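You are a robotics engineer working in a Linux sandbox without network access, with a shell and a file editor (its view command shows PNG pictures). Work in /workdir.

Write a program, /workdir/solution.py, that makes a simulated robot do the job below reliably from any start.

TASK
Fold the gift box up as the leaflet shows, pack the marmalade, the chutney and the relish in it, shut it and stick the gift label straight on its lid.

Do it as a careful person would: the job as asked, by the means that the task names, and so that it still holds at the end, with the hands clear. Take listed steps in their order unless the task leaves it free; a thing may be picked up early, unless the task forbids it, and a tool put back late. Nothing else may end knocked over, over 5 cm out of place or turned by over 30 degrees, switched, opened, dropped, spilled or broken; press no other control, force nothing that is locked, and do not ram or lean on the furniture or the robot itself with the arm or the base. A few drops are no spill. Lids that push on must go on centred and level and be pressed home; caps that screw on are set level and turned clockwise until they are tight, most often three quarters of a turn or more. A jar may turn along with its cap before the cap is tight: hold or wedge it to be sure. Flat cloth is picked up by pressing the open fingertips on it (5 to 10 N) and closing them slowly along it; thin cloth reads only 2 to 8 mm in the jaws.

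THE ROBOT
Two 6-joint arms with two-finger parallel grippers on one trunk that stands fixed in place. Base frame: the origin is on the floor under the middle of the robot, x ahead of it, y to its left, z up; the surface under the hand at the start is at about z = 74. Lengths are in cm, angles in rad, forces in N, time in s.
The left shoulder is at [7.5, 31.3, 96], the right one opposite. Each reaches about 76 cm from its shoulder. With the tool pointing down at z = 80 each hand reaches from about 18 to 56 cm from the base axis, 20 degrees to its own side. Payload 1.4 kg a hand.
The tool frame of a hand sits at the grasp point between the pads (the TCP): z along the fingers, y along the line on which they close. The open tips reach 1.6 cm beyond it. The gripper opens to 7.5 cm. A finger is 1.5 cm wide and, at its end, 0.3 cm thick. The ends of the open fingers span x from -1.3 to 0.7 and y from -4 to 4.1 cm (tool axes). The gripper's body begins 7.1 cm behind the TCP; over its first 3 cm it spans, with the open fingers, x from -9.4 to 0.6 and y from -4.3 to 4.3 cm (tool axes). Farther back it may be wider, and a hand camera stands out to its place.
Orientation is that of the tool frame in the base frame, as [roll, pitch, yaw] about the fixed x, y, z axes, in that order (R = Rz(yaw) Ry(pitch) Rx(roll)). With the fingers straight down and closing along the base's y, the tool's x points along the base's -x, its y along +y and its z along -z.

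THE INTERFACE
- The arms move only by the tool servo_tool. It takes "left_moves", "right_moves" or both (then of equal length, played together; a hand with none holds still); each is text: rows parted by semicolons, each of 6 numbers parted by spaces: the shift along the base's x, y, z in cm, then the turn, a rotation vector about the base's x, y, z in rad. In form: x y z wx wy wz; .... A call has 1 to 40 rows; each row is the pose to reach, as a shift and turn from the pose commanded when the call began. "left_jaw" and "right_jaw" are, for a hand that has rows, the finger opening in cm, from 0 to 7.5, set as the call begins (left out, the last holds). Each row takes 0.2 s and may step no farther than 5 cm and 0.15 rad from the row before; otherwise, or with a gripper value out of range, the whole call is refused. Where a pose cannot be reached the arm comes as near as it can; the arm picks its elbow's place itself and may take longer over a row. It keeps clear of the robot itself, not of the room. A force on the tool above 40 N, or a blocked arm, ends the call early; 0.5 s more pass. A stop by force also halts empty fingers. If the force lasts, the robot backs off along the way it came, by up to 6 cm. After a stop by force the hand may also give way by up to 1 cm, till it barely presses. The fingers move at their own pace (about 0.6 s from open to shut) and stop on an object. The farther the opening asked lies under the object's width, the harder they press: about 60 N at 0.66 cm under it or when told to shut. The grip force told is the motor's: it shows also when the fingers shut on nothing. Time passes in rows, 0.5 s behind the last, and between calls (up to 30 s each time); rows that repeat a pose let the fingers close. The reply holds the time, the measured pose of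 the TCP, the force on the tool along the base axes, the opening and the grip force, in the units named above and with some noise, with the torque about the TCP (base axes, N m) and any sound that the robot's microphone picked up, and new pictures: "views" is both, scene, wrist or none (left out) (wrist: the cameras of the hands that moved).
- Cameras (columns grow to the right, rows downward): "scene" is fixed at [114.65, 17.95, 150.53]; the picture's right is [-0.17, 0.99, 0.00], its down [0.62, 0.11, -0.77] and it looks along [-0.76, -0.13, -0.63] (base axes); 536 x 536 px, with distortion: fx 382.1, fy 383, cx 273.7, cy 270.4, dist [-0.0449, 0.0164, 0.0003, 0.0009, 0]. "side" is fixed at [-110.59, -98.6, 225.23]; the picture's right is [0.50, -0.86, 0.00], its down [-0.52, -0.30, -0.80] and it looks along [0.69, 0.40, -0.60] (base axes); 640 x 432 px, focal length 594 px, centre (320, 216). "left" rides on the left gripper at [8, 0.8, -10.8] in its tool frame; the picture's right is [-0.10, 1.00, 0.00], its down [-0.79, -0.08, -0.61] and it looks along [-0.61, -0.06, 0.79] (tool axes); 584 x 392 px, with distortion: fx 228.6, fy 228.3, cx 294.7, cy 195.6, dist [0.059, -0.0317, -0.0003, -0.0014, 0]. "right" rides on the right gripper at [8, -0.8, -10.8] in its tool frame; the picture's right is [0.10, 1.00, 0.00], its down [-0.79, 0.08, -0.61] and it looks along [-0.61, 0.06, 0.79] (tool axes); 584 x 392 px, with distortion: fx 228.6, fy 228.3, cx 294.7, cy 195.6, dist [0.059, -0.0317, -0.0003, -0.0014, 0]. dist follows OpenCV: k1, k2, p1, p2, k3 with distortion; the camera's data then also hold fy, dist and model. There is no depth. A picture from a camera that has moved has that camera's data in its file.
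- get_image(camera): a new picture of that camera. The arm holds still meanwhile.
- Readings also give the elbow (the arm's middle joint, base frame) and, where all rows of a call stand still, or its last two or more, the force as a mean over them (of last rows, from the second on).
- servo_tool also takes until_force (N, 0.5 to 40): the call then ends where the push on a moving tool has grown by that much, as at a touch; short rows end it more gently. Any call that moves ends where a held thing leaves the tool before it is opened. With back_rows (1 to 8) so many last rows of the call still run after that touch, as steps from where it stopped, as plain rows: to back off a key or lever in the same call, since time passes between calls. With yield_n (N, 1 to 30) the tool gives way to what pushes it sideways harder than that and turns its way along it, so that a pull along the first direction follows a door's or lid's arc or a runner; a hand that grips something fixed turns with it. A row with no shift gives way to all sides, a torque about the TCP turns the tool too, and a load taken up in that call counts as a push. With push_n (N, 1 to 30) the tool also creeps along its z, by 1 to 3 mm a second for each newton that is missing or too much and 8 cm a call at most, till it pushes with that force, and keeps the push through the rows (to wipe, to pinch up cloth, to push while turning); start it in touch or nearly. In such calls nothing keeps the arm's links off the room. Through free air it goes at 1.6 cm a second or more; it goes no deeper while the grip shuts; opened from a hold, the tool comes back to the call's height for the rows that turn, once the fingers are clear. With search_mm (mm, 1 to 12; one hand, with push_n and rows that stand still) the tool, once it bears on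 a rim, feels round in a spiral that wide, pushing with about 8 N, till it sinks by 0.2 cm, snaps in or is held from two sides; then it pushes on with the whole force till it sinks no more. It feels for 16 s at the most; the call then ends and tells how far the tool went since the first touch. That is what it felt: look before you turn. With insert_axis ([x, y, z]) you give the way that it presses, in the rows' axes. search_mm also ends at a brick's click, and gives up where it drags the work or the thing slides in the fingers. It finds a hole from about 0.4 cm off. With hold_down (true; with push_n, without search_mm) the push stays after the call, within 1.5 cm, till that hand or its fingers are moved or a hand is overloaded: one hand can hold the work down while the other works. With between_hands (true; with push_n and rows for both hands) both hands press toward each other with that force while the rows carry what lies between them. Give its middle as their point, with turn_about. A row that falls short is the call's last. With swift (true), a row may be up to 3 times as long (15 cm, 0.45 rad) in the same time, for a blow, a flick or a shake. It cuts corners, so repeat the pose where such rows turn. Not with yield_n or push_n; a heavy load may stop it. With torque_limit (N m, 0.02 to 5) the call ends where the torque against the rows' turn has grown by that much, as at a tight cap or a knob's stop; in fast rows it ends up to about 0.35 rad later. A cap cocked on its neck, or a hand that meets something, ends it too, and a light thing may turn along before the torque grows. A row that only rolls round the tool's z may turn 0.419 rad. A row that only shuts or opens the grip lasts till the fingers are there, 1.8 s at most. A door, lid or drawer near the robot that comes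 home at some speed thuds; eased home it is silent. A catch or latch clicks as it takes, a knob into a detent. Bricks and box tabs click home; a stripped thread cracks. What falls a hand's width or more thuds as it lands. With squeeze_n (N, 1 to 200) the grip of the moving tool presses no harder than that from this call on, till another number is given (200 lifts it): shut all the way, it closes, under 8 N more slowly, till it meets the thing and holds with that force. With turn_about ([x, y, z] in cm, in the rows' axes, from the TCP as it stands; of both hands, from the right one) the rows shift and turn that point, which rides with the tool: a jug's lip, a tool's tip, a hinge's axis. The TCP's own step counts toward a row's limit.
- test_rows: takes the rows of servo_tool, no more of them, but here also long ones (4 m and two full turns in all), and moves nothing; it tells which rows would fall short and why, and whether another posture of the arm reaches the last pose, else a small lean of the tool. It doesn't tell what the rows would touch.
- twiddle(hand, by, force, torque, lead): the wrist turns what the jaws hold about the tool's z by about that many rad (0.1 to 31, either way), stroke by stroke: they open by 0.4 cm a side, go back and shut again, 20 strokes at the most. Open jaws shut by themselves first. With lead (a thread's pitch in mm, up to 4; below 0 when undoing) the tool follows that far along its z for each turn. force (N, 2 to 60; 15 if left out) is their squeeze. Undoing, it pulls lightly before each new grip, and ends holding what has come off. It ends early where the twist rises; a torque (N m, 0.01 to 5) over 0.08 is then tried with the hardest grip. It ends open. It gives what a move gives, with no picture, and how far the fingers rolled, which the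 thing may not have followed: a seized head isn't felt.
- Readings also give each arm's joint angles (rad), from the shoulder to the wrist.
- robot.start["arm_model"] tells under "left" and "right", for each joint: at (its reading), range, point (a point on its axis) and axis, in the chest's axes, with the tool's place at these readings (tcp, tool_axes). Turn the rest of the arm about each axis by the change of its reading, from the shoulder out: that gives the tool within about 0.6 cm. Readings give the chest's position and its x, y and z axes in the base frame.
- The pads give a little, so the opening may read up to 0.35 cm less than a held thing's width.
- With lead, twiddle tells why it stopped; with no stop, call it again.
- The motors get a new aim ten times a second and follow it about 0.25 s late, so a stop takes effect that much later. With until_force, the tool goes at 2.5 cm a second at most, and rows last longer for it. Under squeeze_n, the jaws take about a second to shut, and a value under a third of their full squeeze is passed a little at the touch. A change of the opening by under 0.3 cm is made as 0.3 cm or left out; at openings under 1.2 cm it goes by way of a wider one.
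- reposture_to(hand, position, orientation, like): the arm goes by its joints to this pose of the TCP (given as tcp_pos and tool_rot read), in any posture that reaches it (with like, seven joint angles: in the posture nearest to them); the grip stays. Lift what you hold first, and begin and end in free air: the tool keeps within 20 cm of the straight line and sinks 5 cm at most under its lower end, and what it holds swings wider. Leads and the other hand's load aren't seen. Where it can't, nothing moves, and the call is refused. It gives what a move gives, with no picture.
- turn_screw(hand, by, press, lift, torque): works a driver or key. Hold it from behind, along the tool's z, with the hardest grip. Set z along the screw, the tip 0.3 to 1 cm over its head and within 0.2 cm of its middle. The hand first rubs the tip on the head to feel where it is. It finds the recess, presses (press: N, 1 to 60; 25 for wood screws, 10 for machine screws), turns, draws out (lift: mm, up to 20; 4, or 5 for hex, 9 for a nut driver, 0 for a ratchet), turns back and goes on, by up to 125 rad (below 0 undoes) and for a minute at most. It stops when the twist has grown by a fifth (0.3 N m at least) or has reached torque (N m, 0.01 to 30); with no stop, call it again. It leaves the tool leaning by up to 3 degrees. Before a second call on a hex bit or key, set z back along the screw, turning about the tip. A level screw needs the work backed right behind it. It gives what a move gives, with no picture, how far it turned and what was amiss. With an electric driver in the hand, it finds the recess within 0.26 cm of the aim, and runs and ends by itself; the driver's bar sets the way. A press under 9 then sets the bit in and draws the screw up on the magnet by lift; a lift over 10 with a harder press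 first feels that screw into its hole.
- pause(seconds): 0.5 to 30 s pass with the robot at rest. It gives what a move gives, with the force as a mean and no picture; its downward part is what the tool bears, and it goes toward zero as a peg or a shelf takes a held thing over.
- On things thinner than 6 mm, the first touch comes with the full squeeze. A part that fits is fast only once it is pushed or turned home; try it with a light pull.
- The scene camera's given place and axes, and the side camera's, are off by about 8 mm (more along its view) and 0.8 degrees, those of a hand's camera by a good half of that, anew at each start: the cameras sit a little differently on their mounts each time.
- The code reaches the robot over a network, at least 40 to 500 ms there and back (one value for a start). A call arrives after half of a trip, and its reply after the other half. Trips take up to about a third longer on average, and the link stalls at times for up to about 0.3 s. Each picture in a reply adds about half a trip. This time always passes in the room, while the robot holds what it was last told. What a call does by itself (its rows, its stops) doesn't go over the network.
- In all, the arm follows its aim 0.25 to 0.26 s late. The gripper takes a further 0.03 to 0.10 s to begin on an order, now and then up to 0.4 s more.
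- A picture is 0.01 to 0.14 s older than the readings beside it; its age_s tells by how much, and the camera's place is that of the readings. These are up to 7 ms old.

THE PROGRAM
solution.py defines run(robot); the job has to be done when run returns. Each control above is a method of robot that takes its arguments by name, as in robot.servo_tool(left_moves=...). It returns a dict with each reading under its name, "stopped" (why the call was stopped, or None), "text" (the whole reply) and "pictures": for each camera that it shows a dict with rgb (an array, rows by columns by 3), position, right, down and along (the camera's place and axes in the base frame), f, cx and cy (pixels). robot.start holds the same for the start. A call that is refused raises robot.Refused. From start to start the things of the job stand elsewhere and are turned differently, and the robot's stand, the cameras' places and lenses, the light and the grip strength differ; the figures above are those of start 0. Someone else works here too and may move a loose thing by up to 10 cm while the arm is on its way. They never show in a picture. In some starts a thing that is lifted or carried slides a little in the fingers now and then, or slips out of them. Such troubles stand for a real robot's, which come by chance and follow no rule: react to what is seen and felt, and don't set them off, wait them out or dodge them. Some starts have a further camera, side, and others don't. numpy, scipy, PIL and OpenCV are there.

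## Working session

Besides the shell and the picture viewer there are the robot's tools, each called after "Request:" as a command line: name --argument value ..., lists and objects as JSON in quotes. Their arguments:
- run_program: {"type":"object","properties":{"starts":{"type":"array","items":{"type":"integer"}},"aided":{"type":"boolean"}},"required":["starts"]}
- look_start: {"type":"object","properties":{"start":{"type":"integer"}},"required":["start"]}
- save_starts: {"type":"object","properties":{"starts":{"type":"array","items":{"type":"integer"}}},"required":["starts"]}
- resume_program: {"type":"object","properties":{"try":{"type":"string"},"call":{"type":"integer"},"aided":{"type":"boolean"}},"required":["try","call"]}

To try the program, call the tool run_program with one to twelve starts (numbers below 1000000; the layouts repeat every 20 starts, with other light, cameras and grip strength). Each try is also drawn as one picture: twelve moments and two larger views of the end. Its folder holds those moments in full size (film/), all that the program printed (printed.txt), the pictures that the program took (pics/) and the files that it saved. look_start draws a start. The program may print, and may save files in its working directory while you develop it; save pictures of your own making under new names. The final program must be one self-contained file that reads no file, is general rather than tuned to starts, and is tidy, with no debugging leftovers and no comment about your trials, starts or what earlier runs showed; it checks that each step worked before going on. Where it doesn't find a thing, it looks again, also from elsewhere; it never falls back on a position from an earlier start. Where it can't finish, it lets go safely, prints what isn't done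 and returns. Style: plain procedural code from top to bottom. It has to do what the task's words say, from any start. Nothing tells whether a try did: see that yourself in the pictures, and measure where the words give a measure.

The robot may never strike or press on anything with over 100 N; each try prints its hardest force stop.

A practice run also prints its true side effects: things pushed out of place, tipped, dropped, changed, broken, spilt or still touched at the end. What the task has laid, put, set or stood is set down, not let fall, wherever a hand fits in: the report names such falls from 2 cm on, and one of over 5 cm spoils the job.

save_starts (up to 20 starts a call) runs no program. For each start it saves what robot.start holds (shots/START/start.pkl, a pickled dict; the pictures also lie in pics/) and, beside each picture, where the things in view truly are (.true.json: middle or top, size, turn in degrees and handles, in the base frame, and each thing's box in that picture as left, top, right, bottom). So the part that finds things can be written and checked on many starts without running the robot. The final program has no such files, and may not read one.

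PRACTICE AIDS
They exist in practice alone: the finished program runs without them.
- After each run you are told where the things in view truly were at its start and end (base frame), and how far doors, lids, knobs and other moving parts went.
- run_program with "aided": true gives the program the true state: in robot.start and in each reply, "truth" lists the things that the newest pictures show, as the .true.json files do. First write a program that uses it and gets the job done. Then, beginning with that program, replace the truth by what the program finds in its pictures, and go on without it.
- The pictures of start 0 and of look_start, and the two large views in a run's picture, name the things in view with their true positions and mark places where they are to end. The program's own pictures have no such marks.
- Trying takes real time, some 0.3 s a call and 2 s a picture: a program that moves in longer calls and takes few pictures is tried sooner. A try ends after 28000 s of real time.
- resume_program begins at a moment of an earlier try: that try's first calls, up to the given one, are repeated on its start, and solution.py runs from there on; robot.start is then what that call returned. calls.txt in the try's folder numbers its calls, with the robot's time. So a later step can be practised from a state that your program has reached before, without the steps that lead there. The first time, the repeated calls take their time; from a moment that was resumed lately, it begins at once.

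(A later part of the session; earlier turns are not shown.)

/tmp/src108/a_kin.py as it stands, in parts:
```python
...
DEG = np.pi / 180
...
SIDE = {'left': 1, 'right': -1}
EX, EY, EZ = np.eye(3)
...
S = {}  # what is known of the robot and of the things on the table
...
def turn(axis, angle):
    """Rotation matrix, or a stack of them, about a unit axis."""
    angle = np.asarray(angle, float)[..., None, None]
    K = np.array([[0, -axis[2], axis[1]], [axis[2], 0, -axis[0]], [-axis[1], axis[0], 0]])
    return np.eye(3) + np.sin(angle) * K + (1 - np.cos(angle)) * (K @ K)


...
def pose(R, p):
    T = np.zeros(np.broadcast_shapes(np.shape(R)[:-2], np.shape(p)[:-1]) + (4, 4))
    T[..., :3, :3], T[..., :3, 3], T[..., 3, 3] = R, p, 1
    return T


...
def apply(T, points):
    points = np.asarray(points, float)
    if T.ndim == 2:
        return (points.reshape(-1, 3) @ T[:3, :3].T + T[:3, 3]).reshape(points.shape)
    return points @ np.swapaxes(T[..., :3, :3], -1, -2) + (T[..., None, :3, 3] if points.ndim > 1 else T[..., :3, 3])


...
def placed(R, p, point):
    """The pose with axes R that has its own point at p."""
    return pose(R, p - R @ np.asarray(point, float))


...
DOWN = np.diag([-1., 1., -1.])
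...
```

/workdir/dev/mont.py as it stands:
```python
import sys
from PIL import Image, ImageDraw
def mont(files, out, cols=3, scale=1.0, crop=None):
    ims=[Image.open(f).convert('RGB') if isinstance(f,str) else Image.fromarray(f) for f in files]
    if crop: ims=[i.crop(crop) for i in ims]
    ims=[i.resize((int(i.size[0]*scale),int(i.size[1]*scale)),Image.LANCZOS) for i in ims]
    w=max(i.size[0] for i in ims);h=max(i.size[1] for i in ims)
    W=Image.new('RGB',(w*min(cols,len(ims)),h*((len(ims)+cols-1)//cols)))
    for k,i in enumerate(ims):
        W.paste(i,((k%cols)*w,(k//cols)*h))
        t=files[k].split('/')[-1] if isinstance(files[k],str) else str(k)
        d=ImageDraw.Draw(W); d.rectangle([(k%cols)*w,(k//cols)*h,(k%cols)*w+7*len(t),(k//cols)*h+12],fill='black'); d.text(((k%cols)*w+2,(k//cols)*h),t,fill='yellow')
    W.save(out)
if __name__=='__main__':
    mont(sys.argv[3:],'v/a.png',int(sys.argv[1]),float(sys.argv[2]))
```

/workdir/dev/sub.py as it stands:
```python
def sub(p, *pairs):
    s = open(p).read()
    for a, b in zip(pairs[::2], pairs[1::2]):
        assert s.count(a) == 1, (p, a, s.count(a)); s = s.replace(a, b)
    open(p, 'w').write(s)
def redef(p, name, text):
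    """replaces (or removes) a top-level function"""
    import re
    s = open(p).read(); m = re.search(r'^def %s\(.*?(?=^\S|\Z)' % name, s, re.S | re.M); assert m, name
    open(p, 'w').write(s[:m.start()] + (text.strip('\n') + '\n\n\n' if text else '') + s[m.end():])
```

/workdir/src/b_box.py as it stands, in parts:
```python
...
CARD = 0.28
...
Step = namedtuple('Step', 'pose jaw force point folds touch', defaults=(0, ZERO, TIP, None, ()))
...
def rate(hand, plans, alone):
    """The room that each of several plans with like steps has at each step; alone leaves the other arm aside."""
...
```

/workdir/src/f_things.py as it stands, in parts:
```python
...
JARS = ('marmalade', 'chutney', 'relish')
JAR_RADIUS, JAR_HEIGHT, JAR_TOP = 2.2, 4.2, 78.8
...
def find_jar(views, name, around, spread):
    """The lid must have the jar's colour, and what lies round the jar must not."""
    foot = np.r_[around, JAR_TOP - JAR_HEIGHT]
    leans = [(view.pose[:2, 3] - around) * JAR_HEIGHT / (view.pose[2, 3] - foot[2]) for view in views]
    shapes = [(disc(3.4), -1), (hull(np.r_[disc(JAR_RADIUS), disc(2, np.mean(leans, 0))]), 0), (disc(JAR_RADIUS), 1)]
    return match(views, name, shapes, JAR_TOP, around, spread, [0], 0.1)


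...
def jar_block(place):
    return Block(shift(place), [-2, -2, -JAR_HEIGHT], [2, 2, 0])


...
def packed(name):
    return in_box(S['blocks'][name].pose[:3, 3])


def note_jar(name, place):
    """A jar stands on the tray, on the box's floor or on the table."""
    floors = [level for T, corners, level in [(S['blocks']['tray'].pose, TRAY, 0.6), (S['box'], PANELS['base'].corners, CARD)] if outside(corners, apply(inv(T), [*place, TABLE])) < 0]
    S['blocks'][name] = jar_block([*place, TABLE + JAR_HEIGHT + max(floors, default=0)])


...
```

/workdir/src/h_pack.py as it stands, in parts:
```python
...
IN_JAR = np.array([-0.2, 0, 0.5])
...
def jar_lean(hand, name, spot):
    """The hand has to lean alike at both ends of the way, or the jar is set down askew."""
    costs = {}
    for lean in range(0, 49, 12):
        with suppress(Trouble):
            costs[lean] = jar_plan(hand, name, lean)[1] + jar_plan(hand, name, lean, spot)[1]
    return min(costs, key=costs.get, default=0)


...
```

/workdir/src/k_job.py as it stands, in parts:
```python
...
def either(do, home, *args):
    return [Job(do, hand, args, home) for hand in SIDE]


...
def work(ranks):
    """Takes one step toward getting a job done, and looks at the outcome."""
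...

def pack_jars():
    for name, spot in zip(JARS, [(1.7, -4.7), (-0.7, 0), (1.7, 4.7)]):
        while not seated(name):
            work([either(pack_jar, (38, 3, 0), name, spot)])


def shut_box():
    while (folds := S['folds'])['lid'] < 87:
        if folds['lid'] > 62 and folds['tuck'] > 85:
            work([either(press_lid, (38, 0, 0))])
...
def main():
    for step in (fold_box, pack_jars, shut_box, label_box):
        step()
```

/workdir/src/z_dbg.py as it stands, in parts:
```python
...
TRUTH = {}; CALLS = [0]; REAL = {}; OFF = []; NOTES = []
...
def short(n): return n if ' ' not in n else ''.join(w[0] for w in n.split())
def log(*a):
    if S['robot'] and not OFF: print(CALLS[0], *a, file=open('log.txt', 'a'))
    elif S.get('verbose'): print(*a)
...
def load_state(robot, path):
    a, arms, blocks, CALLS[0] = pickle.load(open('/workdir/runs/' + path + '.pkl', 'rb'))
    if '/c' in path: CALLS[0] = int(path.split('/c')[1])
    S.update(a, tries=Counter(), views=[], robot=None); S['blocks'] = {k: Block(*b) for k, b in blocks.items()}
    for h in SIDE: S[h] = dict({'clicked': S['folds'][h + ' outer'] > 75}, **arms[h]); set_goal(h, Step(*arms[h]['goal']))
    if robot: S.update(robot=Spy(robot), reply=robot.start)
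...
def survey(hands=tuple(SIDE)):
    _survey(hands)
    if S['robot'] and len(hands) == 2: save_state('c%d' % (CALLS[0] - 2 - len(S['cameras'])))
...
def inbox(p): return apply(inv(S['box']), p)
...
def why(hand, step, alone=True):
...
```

```bash
cd /workdir && sed -i "s/S.update(a, tries=Counter(), views=\[\], robot=None)/S.update(a, tries=Counter(), views=[], robot=None, verbose=0)/" src/z_dbg.py && cat > dev/f2.py <<'E'
def job():
    survey(); main()
E
./go dev/f2.py 108_start7/c548; sed -n '546,550p' runs/108_start7/calls.txt | cut -c1-80
```

```text
546 1036.1 s servo_tool
547 1037.0 s reposture_to
548 1037.9 s reposture_to
549 1038.1 s get_image
550 1038.3 s get_image
```

Request:
resume_program --try "108_start7" --call 548 --aided true

```text
start 7: the program ran to its end; ended at 1042 s after 7 calls; force stops 0; side effects: none; picture: runs/109_start7/film.png
truly, at the start (base frame, cm): gift box middle [32.6, -5.0, 74.1], turned -103.0 degrees; marmalade middle [63.6, 24.0, 76.7], turned 83.0 degrees; gift box inside top [32.9, -5.1, 74.3], turned -103.0 degrees; chutney middle [55.4, 23.7, 76.7], turned 92.0 degrees; relish middle [47.2, 23.3, 76.7], turned 101.0 degrees; gift label middle [34.1, -43.8, 81.5], turned -104.0 degrees; gift box right outer wall middle [29.6, -17.8, 74.1], turned to -0.0 degrees (shut 90.0, open 0.0); gift box right wall top middle [28.7, -21.3, 74.1], turned to 0.0 degrees (shut 90.0, open 0.0); gift box right front ear middle [21.3, -14.7, 74.1], turned to -0.0 degrees (shut 90.0, open 0.0); gift box right back ear middle [38.3, -18.7, 74.1], turned to 0.0 degrees (shut 90.0, open 0.0); gift box right inner wall middle [27.9, -24.7, 74.1], turned to 0.0 degrees (shut 90.0, open 0.0); gift box front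 wall middle [23.9, -3.0, 74.1], turned to 0.0 degrees (shut 90.0, open 0.0); gift box back wall middle [41.2, -7.1, 74.1], turned to -0.0 degrees (shut 90.0, open 0.0); gift box right lid wing middle [47.2, -19.9, 74.1], turned to 0.0 degrees (shut 90.0, open 0.0); gift box lid middle [49.7, -9.1, 74.1], turned to -0.0 degrees (shut 90.0, open 0.0); gift box left outer wall middle [35.6, 7.7, 74.1], turned to -0.0 degrees (shut 90.0, open 0.0)
truly, at the end (base frame, cm): gift box middle [37.9, -0.1, 74.1], turned -91.0 degrees; marmalade middle [39.3, -6.1, 76.4], turned 46.0 degrees; gift box inside top [38.3, -0.1, 74.3], turned -91.0 degrees; chutney middle [37.3, -0.5, 76.4], turned 85.0 degrees; relish middle [39.7, 5.5, 76.4], turned -172.0 degrees; gift label middle [34.1, -43.8, 81.5], turned -104.0 degrees; gift box right lid wing middle [45.3, -11.3, 85.8], turned to 0.1 degrees (shut 90.0, open 0.0); gift box right wall top middle [37.8, -9.6, 80.7], turned to 84.9 degrees (shut 90.0, open 0.0); gift box tuck flap middle [48.3, -0.2, 93.7], turned to 1.7 degrees (shut 90.0, open 0.0); gift box left lid wing middle [45.6, 10.9, 85.8], turned to 0.0 degrees (shut 90.0, open 0.0); gift box lid middle [45.5, -0.2, 85.8], turned to -19.7 degrees (shut 90.0, open 0.0); gift box right outer wall middle [37.7, -9.9, 77.4], turned to 89.6 degrees (shut 90.0, open 0.0); gift box right inner wall middle [37.8, -9.2, 77.5], turned to 94.4 degrees (shut 90.0, open 0.0); gift box right back ear middle [40.9, -9.6, 77.3], turned to 89.5 degrees (shut 90.0, open 0.0); gift box right front ear middle [34.6, -9.6, 77.3], turned to 89.5 degrees (shut 90.0, open 0.0); gift box left wall top middle [38.0, 9.4, 80.7], turned to 74.8 degrees (shut 90.0, open 0.0)
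truly, parts that move: gift box right outer wall turns from 90 (shut) to 0 (open) degrees: -0 at the start, -0 to 90.5 on the way, 89.6 at the end; gift box right wall top turns from 90 (shut) to 0 (open) degrees: 0 at the start, -2.5 to 96.2 on the way, 84.9 at the end; gift box right front ear turns from 90 (shut) to 0 (open) degrees: -0 at the start, -6.2 to 158.2 on the way, 89.5 at the end; gift box right back ear turns from 90 (shut) to 0 (open) degrees: 0 at the start, -1.4 to 160.4 on the way, 89.5 at the end; gift box right inner wall turns from 90 (shut) to 0 (open) degrees: 0 at the start, 0 to 99.4 on the way, 94.4 at the end; gift box front wall turns from 90 (shut) to 0 (open) degrees: 0 at the start, 0 to 138.1 on the way, 89.4 at the end; gift box back wall turns from 90 (shut) to 0 (open) degrees: -0 at the start, -0.1 to 91.2 on the way, 89.4 at the end; gift box right lid wing turns from 90 (shut) to 0 (open) degrees: 0 at the start, 0 to 0.1 on the way, 0.1 at the end
GAVE UP there is no room on the table to go on []
real 23 cpu 14 jobs 0
```

```bash
cd /workdir && export OMP_NUM_THREADS=1; cat runs/109_start7/log.txt | cut -c1-150 | head -3; cat > /tmp/t.py <<'E'
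import sys, time; sys.path.insert(0, '/workdir')
exec(open('dev/o.py').read())
load_state(None, '108_start7/c548'); survey()
def best(hand, spot, wide, depth, leans=(0, 12, 24, 36, 48)):
    top = apply(S['box'], [*spot, CARD + JAR_HEIGHT]); o = []
    for lean in leans:
        plans = [[Step(placed(R, top + height * EZ, IN_JAR), wide) for height in (7, 0.5, -depth)] for R in turn(EZ, np.arange(0, 360, 10) * DEG) @ turn(EY, -lean * DEG) @ DOWN]
        sp = rate(hand, plans, True); k = sp.min(0).argmax(); o.append('%d:%s' % (10 * k, short(why(hand, plans[k][sp[:, k].argmin()]).split('#')[0][:12]) + '%.2f' % sp[:, k].min()))
    return ' '.join(o)
B = dict(S['blocks'])
for n, spot in zip(JARS, [(1.7, -4.7), (-0.7, 0), (1.7, 4.7)]):
    if n == 'marmalade':
        for j in JARS: del S['blocks'][j]
    for h in SIDE: print(n[0], h[0], best(h, spot, 5.2, 1.3))
    S['blocks'][n] = jar_block(apply(S['box'], [*spot, 4.48]))
del S['blocks']['marmalade']
for spot in [(1.5, -5.9), (2.5, -6.5)]:
    for d in (1.3, 0.6): print(spot, d, best('left', spot, 5.7, d))
E
python3 /tmp/t.py
```

```text
555 ##   > q0.50 38 -0 -1 (0.0 0.1 0)  TRUE lt=75
555 seat marmalade 0.71468407 [ 1.27 -5.82  4.8 ] [ 1.38 -5.98  2.4 ]
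555 no room: the right hand has no room to move a jar
m l 240:ro-1.24 270:lid-1.16 0:lid-0.85 340:rt-0.04 340:front-0.04
m r 120:rw-0.62 110:tuck-1.26 0:lid-0.85 340:rt-0.04 340:front-0.04
c l 270:front-0.07 260:front-0.09 260:front0.12 260:front-0.03 0:front-0.71
c r 80:front-0.01 90:front-0.07 100:front0.13 100:tuck-0.24 90:front-0.71
r l 240:lid-0.47 250:tuck-1.38 0:chutney-1.01 30:lid-0.18 40:front-0.32
r r 120:lo-1.22 110:lid-1.18 80:lid-0.94 30:lid-0.18 40:front-0.32
(1.5, -5.9) 1.3 230:rt-1.29 270:lid-1.21 280:rw-1.09 310:rt-0.86 310:front-0.49
(1.5, -5.9) 0.6 240:ro-1.01 270:lid-0.98 280:rw-0.86 310:ri-0.41 310:front-0.37
(2.5, -6.5) 1.3 230:lid-2.23 270:lid-2.15 0:rw-1.61 20:ro-1.14 320:rt-0.95
(2.5, -6.5) 0.6 230:lid-1.99 270:lid-1.92 0:rw-1.38 320:lid-1.07 320:ri-0.85
```

```bash
cd /workdir && export OMP_NUM_THREADS=1; cat > /tmp/t.py <<'E'
import sys, time; sys.path.insert(0, '/workdir')
exec(open('dev/o.py').read())
load_state(None, '108_start7/c548'); survey(); S['folds']['lid'] = -13
def best(hand, spot, wide, depth, leans=(0, 12, 24, 36)):
    top = apply(S['box'], [*spot, CARD + JAR_HEIGHT]); o = []
    for lean in leans:
        plans = [[Step(placed(R, top + height * EZ, IN_JAR), wide) for height in (7, 0.5, -depth)] for R in turn(EZ, np.arange(0, 360, 10) * DEG) @ turn(EY, -lean * DEG) @ DOWN]
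        o.append('%.1f' % rate(hand, plans, True).min(0).max())
    return ' '.join(o)
for a, b, c in [(1, 4.9, -.5), (.6, 4.9, -.9), (0, 4.9, 1.5), (-.5, 4.8, 1.2), (1.2, 4.8, -.7)]:
    for j in JARS: S['blocks'].pop(j, 0)
    o = []
    for n, spot in zip(JARS, [(a, -b), (c, 0), (a, b)]):
        o.append(best('left', spot, 5.2, 1.2))
        S['blocks'][n] = jar_block(apply(S['box'], [*spot, 4.48]))
    print(a, b, c, *o, sep=' | ')
E
python3 /tmp/t.py
```

```text
1 | 4.9 | -0.5 | -1.0 -0.8 -0.9 -0.1 | -0.3 -0.0 0.0 -0.2 | -0.4 -1.9 -0.9 -0.4
0.6 | 4.9 | -0.9 | -1.0 -0.4 -0.5 0.0 | -0.2 -0.2 -0.2 -0.4 | -0.3 -1.5 -0.8 -0.2
0 | 4.9 | 1.5 | -1.0 -0.2 0.1 -0.1 | -0.8 -2.0 -1.2 -0.6 | -0.4 -0.9 -0.2 -0.4
-0.5 | 4.8 | 1.2 | -1.1 -0.1 0.1 -0.2 | -0.5 -1.8 -1.0 -0.4 | -0.4 -0.4 -0.1 -0.5
1.2 | 4.8 | -0.7 | -1.1 -1.0 -0.9 -0.1 | -0.1 -0.0 -0.1 -0.3 | -0.5 -2.1 -1.0 -0.4
```

```bash
cd /workdir && export OMP_NUM_THREADS=1 && cat > /tmp/e.py <<'E'
exec(open('dev/sub.py').read())
K = 'src/k_job.py'
redef(K, 'seated', '')
redef(K, 'pack_jars', '''def pack_jars():
    for name, spot in zip(JARS, [(1.7, -4.7), (-0.7, 0), (1.7, 4.7)]):
        while not packed(name):
            work([either(pack_jar, (38, 3, 0), name, spot)])
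            if S['robot']:
                seen, fit = find_jar(S['views'][:2], name, S['blocks'][name].pose[:2, 3], 3); log('seat', name, fit, inbox(seen[:3, 3]), inbox(TRUTH[name]['centre']) if name in TRUTH else '')
                if fit > 0.5:
                    note_jar(name, seen[:2, 3])
''')
sub('src/h_pack.py', 'range(0, 49, 12)', '(0, 12, 24, 32, 38, 45)')
E
python3 /tmp/e.py; ./go dev/f2.py 108_start7/c548
```

```text
(no output)
```

Request:
resume_program --try "108_start7" --call 548 --aided true

```text
start 7: the program ran to its end; ended at 1719 s after 440 calls; force stops 0; side effects: none; picture: runs/110_start7/film.png
truly, at the start (base frame, cm): gift box middle [32.6, -5.0, 74.1], turned -103.0 degrees; marmalade middle [63.6, 24.0, 76.7], turned 83.0 degrees; gift box inside top [32.9, -5.1, 74.3], turned -103.0 degrees; chutney middle [55.4, 23.7, 76.7], turned 92.0 degrees; relish middle [47.2, 23.3, 76.7], turned 101.0 degrees; gift label middle [34.1, -43.8, 81.5], turned -104.0 degrees; gift box right outer wall middle [29.6, -17.8, 74.1], turned to -0.0 degrees (shut 90.0, open 0.0); gift box right wall top middle [28.7, -21.3, 74.1], turned to 0.0 degrees (shut 90.0, open 0.0); gift box right front ear middle [21.3, -14.7, 74.1], turned to -0.0 degrees (shut 90.0, open 0.0); gift box right back ear middle [38.3, -18.7, 74.1], turned to 0.0 degrees (shut 90.0, open 0.0); gift box right inner wall middle [27.9, -24.7, 74.1], turned to 0.0 degrees (shut 90.0, open 0.0); gift box front wall middle [23.9, -3.0, 74.1], turned to 0.0 degrees (shut 90.0, open 0.0); gift box back wall middle [41.2, -7.1, 74.1], turned to -0.0 degrees (shut 90.0, open 0.0); gift box right lid wing middle [47.2, -19.9, 74.1], turned to 0.0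 degrees (shut 90.0, open 0.0); gift box lid middle [49.7, -9.1, 74.1], turned to -0.0 degrees (shut 90.0, open 0.0); gift box left outer wall middle [35.6, 7.7, 74.1], turned to -0.0 degrees (shut 90.0, open 0.0)
truly, at the end (base frame, cm): gift box middle [26.4, -6.1, 74.1], turned -124.0 degrees; marmalade middle [23.9, -12.4, 76.4], turned 7.0 degrees; chutney middle [25.0, -6.1, 76.4], turned 56.0 degrees; relish middle [31.0, -1.9, 76.4], turned 156.0 degrees; gift label middle [34.1, -43.8, 81.5], turned -104.0 degrees; gift box tuck flap middle [23.2, -3.9, 88.7], turned to 67.0 degrees (shut 90.0, open 0.0); gift box right lid wing middle [22.2, -13.1, 83.6], turned to 103.3 degrees (shut 90.0, open 0.0); gift box left lid wing middle [31.2, 0.5, 83.6], turned to 103.1 degrees (shut 90.0, open 0.0); gift box right wall top middle [21.1, -14.0, 80.7], turned to 84.9 degrees (shut 90.0, open 0.0); gift box lid middle [28.3, -7.3, 85.0], turned to 36.3 degrees (shut 90.0, open 0.0); gift box left wall top middle [31.7, 1.8, 80.7], turned to 75.2 degrees (shut 90.0, open 0.0); gift box right outer wall middle [20.9, -14.3, 77.4], turned to 89.6 degrees (shut 90.0, open 0.0); gift box right inner wall middle [21.3, -13.7, 77.5], turned to 94.4 degrees (shut 90.0, open 0.0); gift box left front ear middle [29.1, 3.6, 77.3], turned to 89.5 degrees (shut 90.0, open 0.0); gift box left inner wall middle [31.5, 1.5, 77.6], turned to 104.0 degrees (shut 90.0, open 0.0); gift box left outer wall middle [31.9, 2.1, 77.4], turned to 89.8 degrees (shut 90.0, open 0.0)
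truly, parts that move: gift box right outer wall turns from 90 (shut) to 0 (open) degrees: -0 at the start, -0 to 89.6 on the way, 89.6 at the end; gift box right wall top turns from 90 (shut) to 0 (open) degrees: 0 at the start, 0 to 84.9 on the way, 84.9 at the end; gift box right front ear turns from 90 (shut) to 0 (open) degrees: -0 at the start, -0 to 89.5 on the way, 89.5 at the end; gift box right back ear turns from 90 (shut) to 0 (open) degrees: 0 at the start, 0 to 89.5 on the way, 89.5 at the end; gift box right inner wall turns from 90 (shut) to 0 (open) degrees: 0 at the start, 0 to 94.4 on the way, 94.4 at the end; gift box front wall turns from 90 (shut) to 0 (open) degrees: 0 at the start, 0 to 89.9 on the way, 89.4 at the end; gift box back wall turns from 90 (shut) to 0 (open) degrees: -0 at the start, -0 to 91.2 on the way, 91 at the end; gift box right lid wing turns from 90 (shut) to 0 (open) degrees: 0 at the start, 0 to 172 on the way, 103.3 at the end
GAVE UP a step has failed again and again ['shut_lid l ', 'shut_lid l ']
real 2388 cpu 69 jobs 18
```

```bash
cd /workdir; ./lg 110 7 170 | head -62; ./lg 110 7 140 | grep '##' | tail -22
```

```text
555 ## > q0.48 38 -0 -1 (0.0 0.1 0) TRUE lt=75
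555 ## 1041s crease_flaps l 
555 take the lid l 1.19 (7.9 6.9 13.5 z-1-8-5 x-2+5-7)
559 glance 0.54 [0.1 -0.01]
561 lid at [5.67 7.14 13.24] lag [-0.02 -0.22 0.58] rot [-0. -1. -1.] F [4. 1. -1.] gap 0.21 54.5
561 fold its wing r 1.30 (11.4 -12.5 13.8 z+0+9-2 x-0-2-9)
565 glance 0.53 [-0.05 -0.24]
567 clamp at [5.17 -6.55 13.47] lag [0.48 0.33 0.35] rot [0. -2. 0.] F [-0. -1. 2.] gap 0.53 27.3
569 fold its wing l 1.29 (11.4 12.5 13.8 z+0-9-2 x-0+2-9)
573 glance 0.47 [-0.34 -0.1 ]
575 clamp at [5.37 6.73 13.33] lag [0.28 -0.51 0.49] rot [-1. -2. -1.] F [0. 4. 2.] gap 0.55 27.2
577 push 0 r 0.60 (6.3 1.2 21.6 z-2+7-5 x-3-6-6)
579 at [5.23 1.62 18.35] lag [-3.54 -0.62 -2.21] rot [-3. 10. 1.] F [-1. 1. 9.] gap 0.0 37.7
580 38 -0 0 (-0.5 -0.2 2) li=104(90) lt=75(90) rt=85(90) tuck=24(0) tilt 0
591 ## > q0.42 37 -0 -3 (-0.9 -0.4 -2) lid=-8(0) tuck=10(61)
591 ## 1123s crease_flaps l 
591 fold its wing l 1.68 (5.5 9.9 12.8 z-0-9-2 x-1+2-9)
595 glance 0.44 [-0.05 0.25]
597 clamp at [6.12 6.45 12.08] lag [0.38 -0.23 0.68] rot [-1. -2. -0.] F [-1. 1. 0.] gap 0.53 28.7
597 push 0 r 0.60 (7.7 1.2 21.6 z-2+7-5 x-5-5-5)
599 at [6.37 1.06 17.66] lag [-3.32 -0.06 -1.1 ] rot [-1. 8. 2.] F [3. -0. 8.] gap 0.0 36.9
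600 36 -1 -2 (-1.6 -0.7 1) li=104(90) lt=75(90) tuck=26(10) tilt 0
611 ## > q0.45 36 -1 -5 (-1.1 -0.6 -2) tuck=12(61)
611 ## 1164s crease_flaps l 
611 fold its wing l 1.68 (5.7 10.0 13.8 z-0-9-2 x-1+2-9)
615 glance 0.47 [-0.13 -0.05]
617 clamp at [6.26 6.42 13.16] lag [0.42 -0.2 0.58] rot [-1. -2. -0.] F [1. 1. -1.] gap 0.51 28.4
617 push 0 r 0.60 (7.6 1.2 21.6 z-2+7-5 x-5-6-5)
619 at [6.39 1.12 17.75] lag [-3.29 -0.12 -1.17] rot [-2. 8. 2.] F [3. 0. 9.] gap 0.0 37.3
620 34 -1 -5 (-1.8 -0.5 1) li=104(90) lt=75(90) rt=85(90) tuck=25(12) tilt 0
631 ## > q0.36 37 -4 -24 (0.8 -2.8 -18) rw=97(104) tuck=40(61) TRUE rw=103 tilt 3
631 ## 1207s crease_flaps r 
631 fold its wing r 1.72 (5.9 -10.3 13.8 z-0+9-1 x-1-1-9)
635 glance 0.37 [0.13 -0.01]
637 clamp at [6.37 -6.4 13.72] lag [0.36 0.18 0.02] rot [-0. -1. -1.] F [-0. -2. 4.] gap 0.53 28.2
637 push 0 l 0.60 (5.8 -1.2 21.3 z+2-6-7 x-5+5-6)
639 at [6.47 -1.13 18.77] lag [-3.29 0.13 -2.21] rot [1. 9. -0.] F [3. -0. 8.] gap 0.0 42.7
640 36 -4 -24 (-0.6 0.1 -1) lt=75(90) ri=94(90) rt=85(90) tuck=46(40) tilt 0
651 ## > q0.46 36 -3 -22 (-1.1 0.2 1) tuck=20(61)
651 ## 1251s crease_flaps r 
651 fold its wing r 1.72 (5.5 -9.9 12.9 z-0+9-1 x-1-1-9)
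655 glance 0.40 [0.17 0. ]
657 clamp at [6.04 -6.31 12.74] lag [0.45 0.09 0.02] rot [-0. -1. -1.] F [0. -2. 1.] gap 0.53 28.0
657 push 0 l 0.60 (7.0 -1.2 21.6 z+2-6-7 x-9+0-2)
659 at [4.08 -0.77 17.11] lag [-1.02 -0.23 -0.64] rot [0. 2. -1.] F [-1. 1. 6.] gap 0.0 42.4
660 35 -3 -23 (-0.3 -0.0 -0) lt=75(90) ri=94(90) rt=85(90) tuck=112(20) tilt 0
671 ## > q0.50 35 -3 -23 (-0.3 0.1 -1) 
671 ## 1294s shut_lid l 
671 shut the lid l -0.16 (7.3 1.5 20.5 z+1-4-8 x+1+8-4)
675 glance 0.59 [-0.16 -0.05]
676 at [-4.65 2.14 12.74] lag [-0.02 -0.14 -0. ] rot [-0. -0. -1.] F [5. -2. 2.] gap 4.54 0.3
677 35 -3 -22 (-0.1 0.0 1) li=104(90) lt=75(90) lid=43(-11) rt=85(90) tuck=82(61) tilt 0
677 hold r 0.13 (6.6 0.1 4.4 z-5+3-7 x-6-6+2)
681 glance 0.51 [-0.17 -0.07]
683 at [-4.03 2.19 10.3 ] lag [0.32 -0.19 0.27] rot [-1. -0. 0.] F [-7. 0. 3.] gap 4.58 1.1
684 35 -3 -22 (-0.1 0.0 1) lt=75(90) lid=51(42) ri=94(90) rt=85(90) tuck=110(85) tilt 0
685 at [-3.84 1.86 8.32] lag [-1.18 0.14 -1.71] rot [1. 2. -1.] F [0. 1. 8.] gap 4.63 5.0
686 36 -3 -23 (0.2 -0.2 -0) lt=75(90) lid=58(42) ri=94(90) tuck=115(85) tilt 0
688 at [1.05 1.54 8.84] lag [-2. 0.46 -2.19] rot [1. 5. -1.] F [-1. 1. 16.] gap 7.23 2.0
689 36 -3 -23 (0.2 -0.2 -0) lt=75(90) lid=58(42) ri=94(90) tuck=100(85) tilt 0
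698 ## > q0.59 35 -3 -23 (-1.0 0.0 -0) lid=35(91) tuck=66(90)
698 ## 1331s shut_lid l 
725 ## > q0.58 34 -2 -24 (-1.0 0.0 -1) lid=37(91) tuck=68(90)
725 ## 1362s shut_lid l 
752 ## > q0.59 33 -2 -25 (-1.1 0.2 -1) lid=36(91) tuck=68(90)
752 ## 1394s shut_lid r 
783 ## > q0.58 32 -8 -40 (1.7 -6.2 -15) lid=27(91) tuck=70(90) TRUE lt=75
783 ## 1436s shut_lid l 
811 ## > q0.58 31 -7 -38 (-0.8 0.0 2) lw=92(100) lid=36(91) tuck=68(90) TRUE lw=103 lt=75
811 ## 1473s shut_lid l 
838 ## > q0.58 30 -7 -37 (-0.9 0.1 1) lid=36(91) tuck=69(90) TRUE lw=103 lt=75
838 ## 1506s shut_lid l 
865 ## > q0.56 30 -6 -36 (-1.2 0.3 1) lw=85(91) lid=37(91) tuck=68(90) TRUE lw=103
865 ## 1539s crease_flaps l 
881 ## > q0.58 30 -6 -33 (0.2 -0.2 3) lid=32(37) tuck=30(68) TRUE lt=75
881 ## 1565s crease_flaps l 
901 ## > q0.55 30 -6 -31 (0.1 -0.1 2) lid=28(32)
901 ## 1610s shut_lid l 
928 ## > q0.55 29 -6 -31 (-0.9 -0.1 0) lid=36(91) tuck=65(90)
928 ## 1643s shut_lid l 
958 ## > q0.56 27 -6 -37 (-1.3 -1.4 -6) lid=32(91) tuck=60(90)
958 ## 1681s shut_lid l 
988 ## > q0.57 26 -6 -34 (-0.8 -0.1 3) lid=38(91) tuck=67(90)
988 ## 1718s shut_lid l 
```

```bash
cd /workdir && wc -l src/*
```

```text
   150 src/a_kin.py
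   255 src/b_box.py
   264 src/c_ctl.py
    59 src/d_cam.py
   186 src/e_see.py
    74 src/f_things.py
   251 src/f_track.py
   448 src/g_fold.py
    97 src/h_pack.py
   124 src/i_shut.py
    97 src/j_label.py
   177 src/k_job.py
   111 src/z_dbg.py
  2293 total
```

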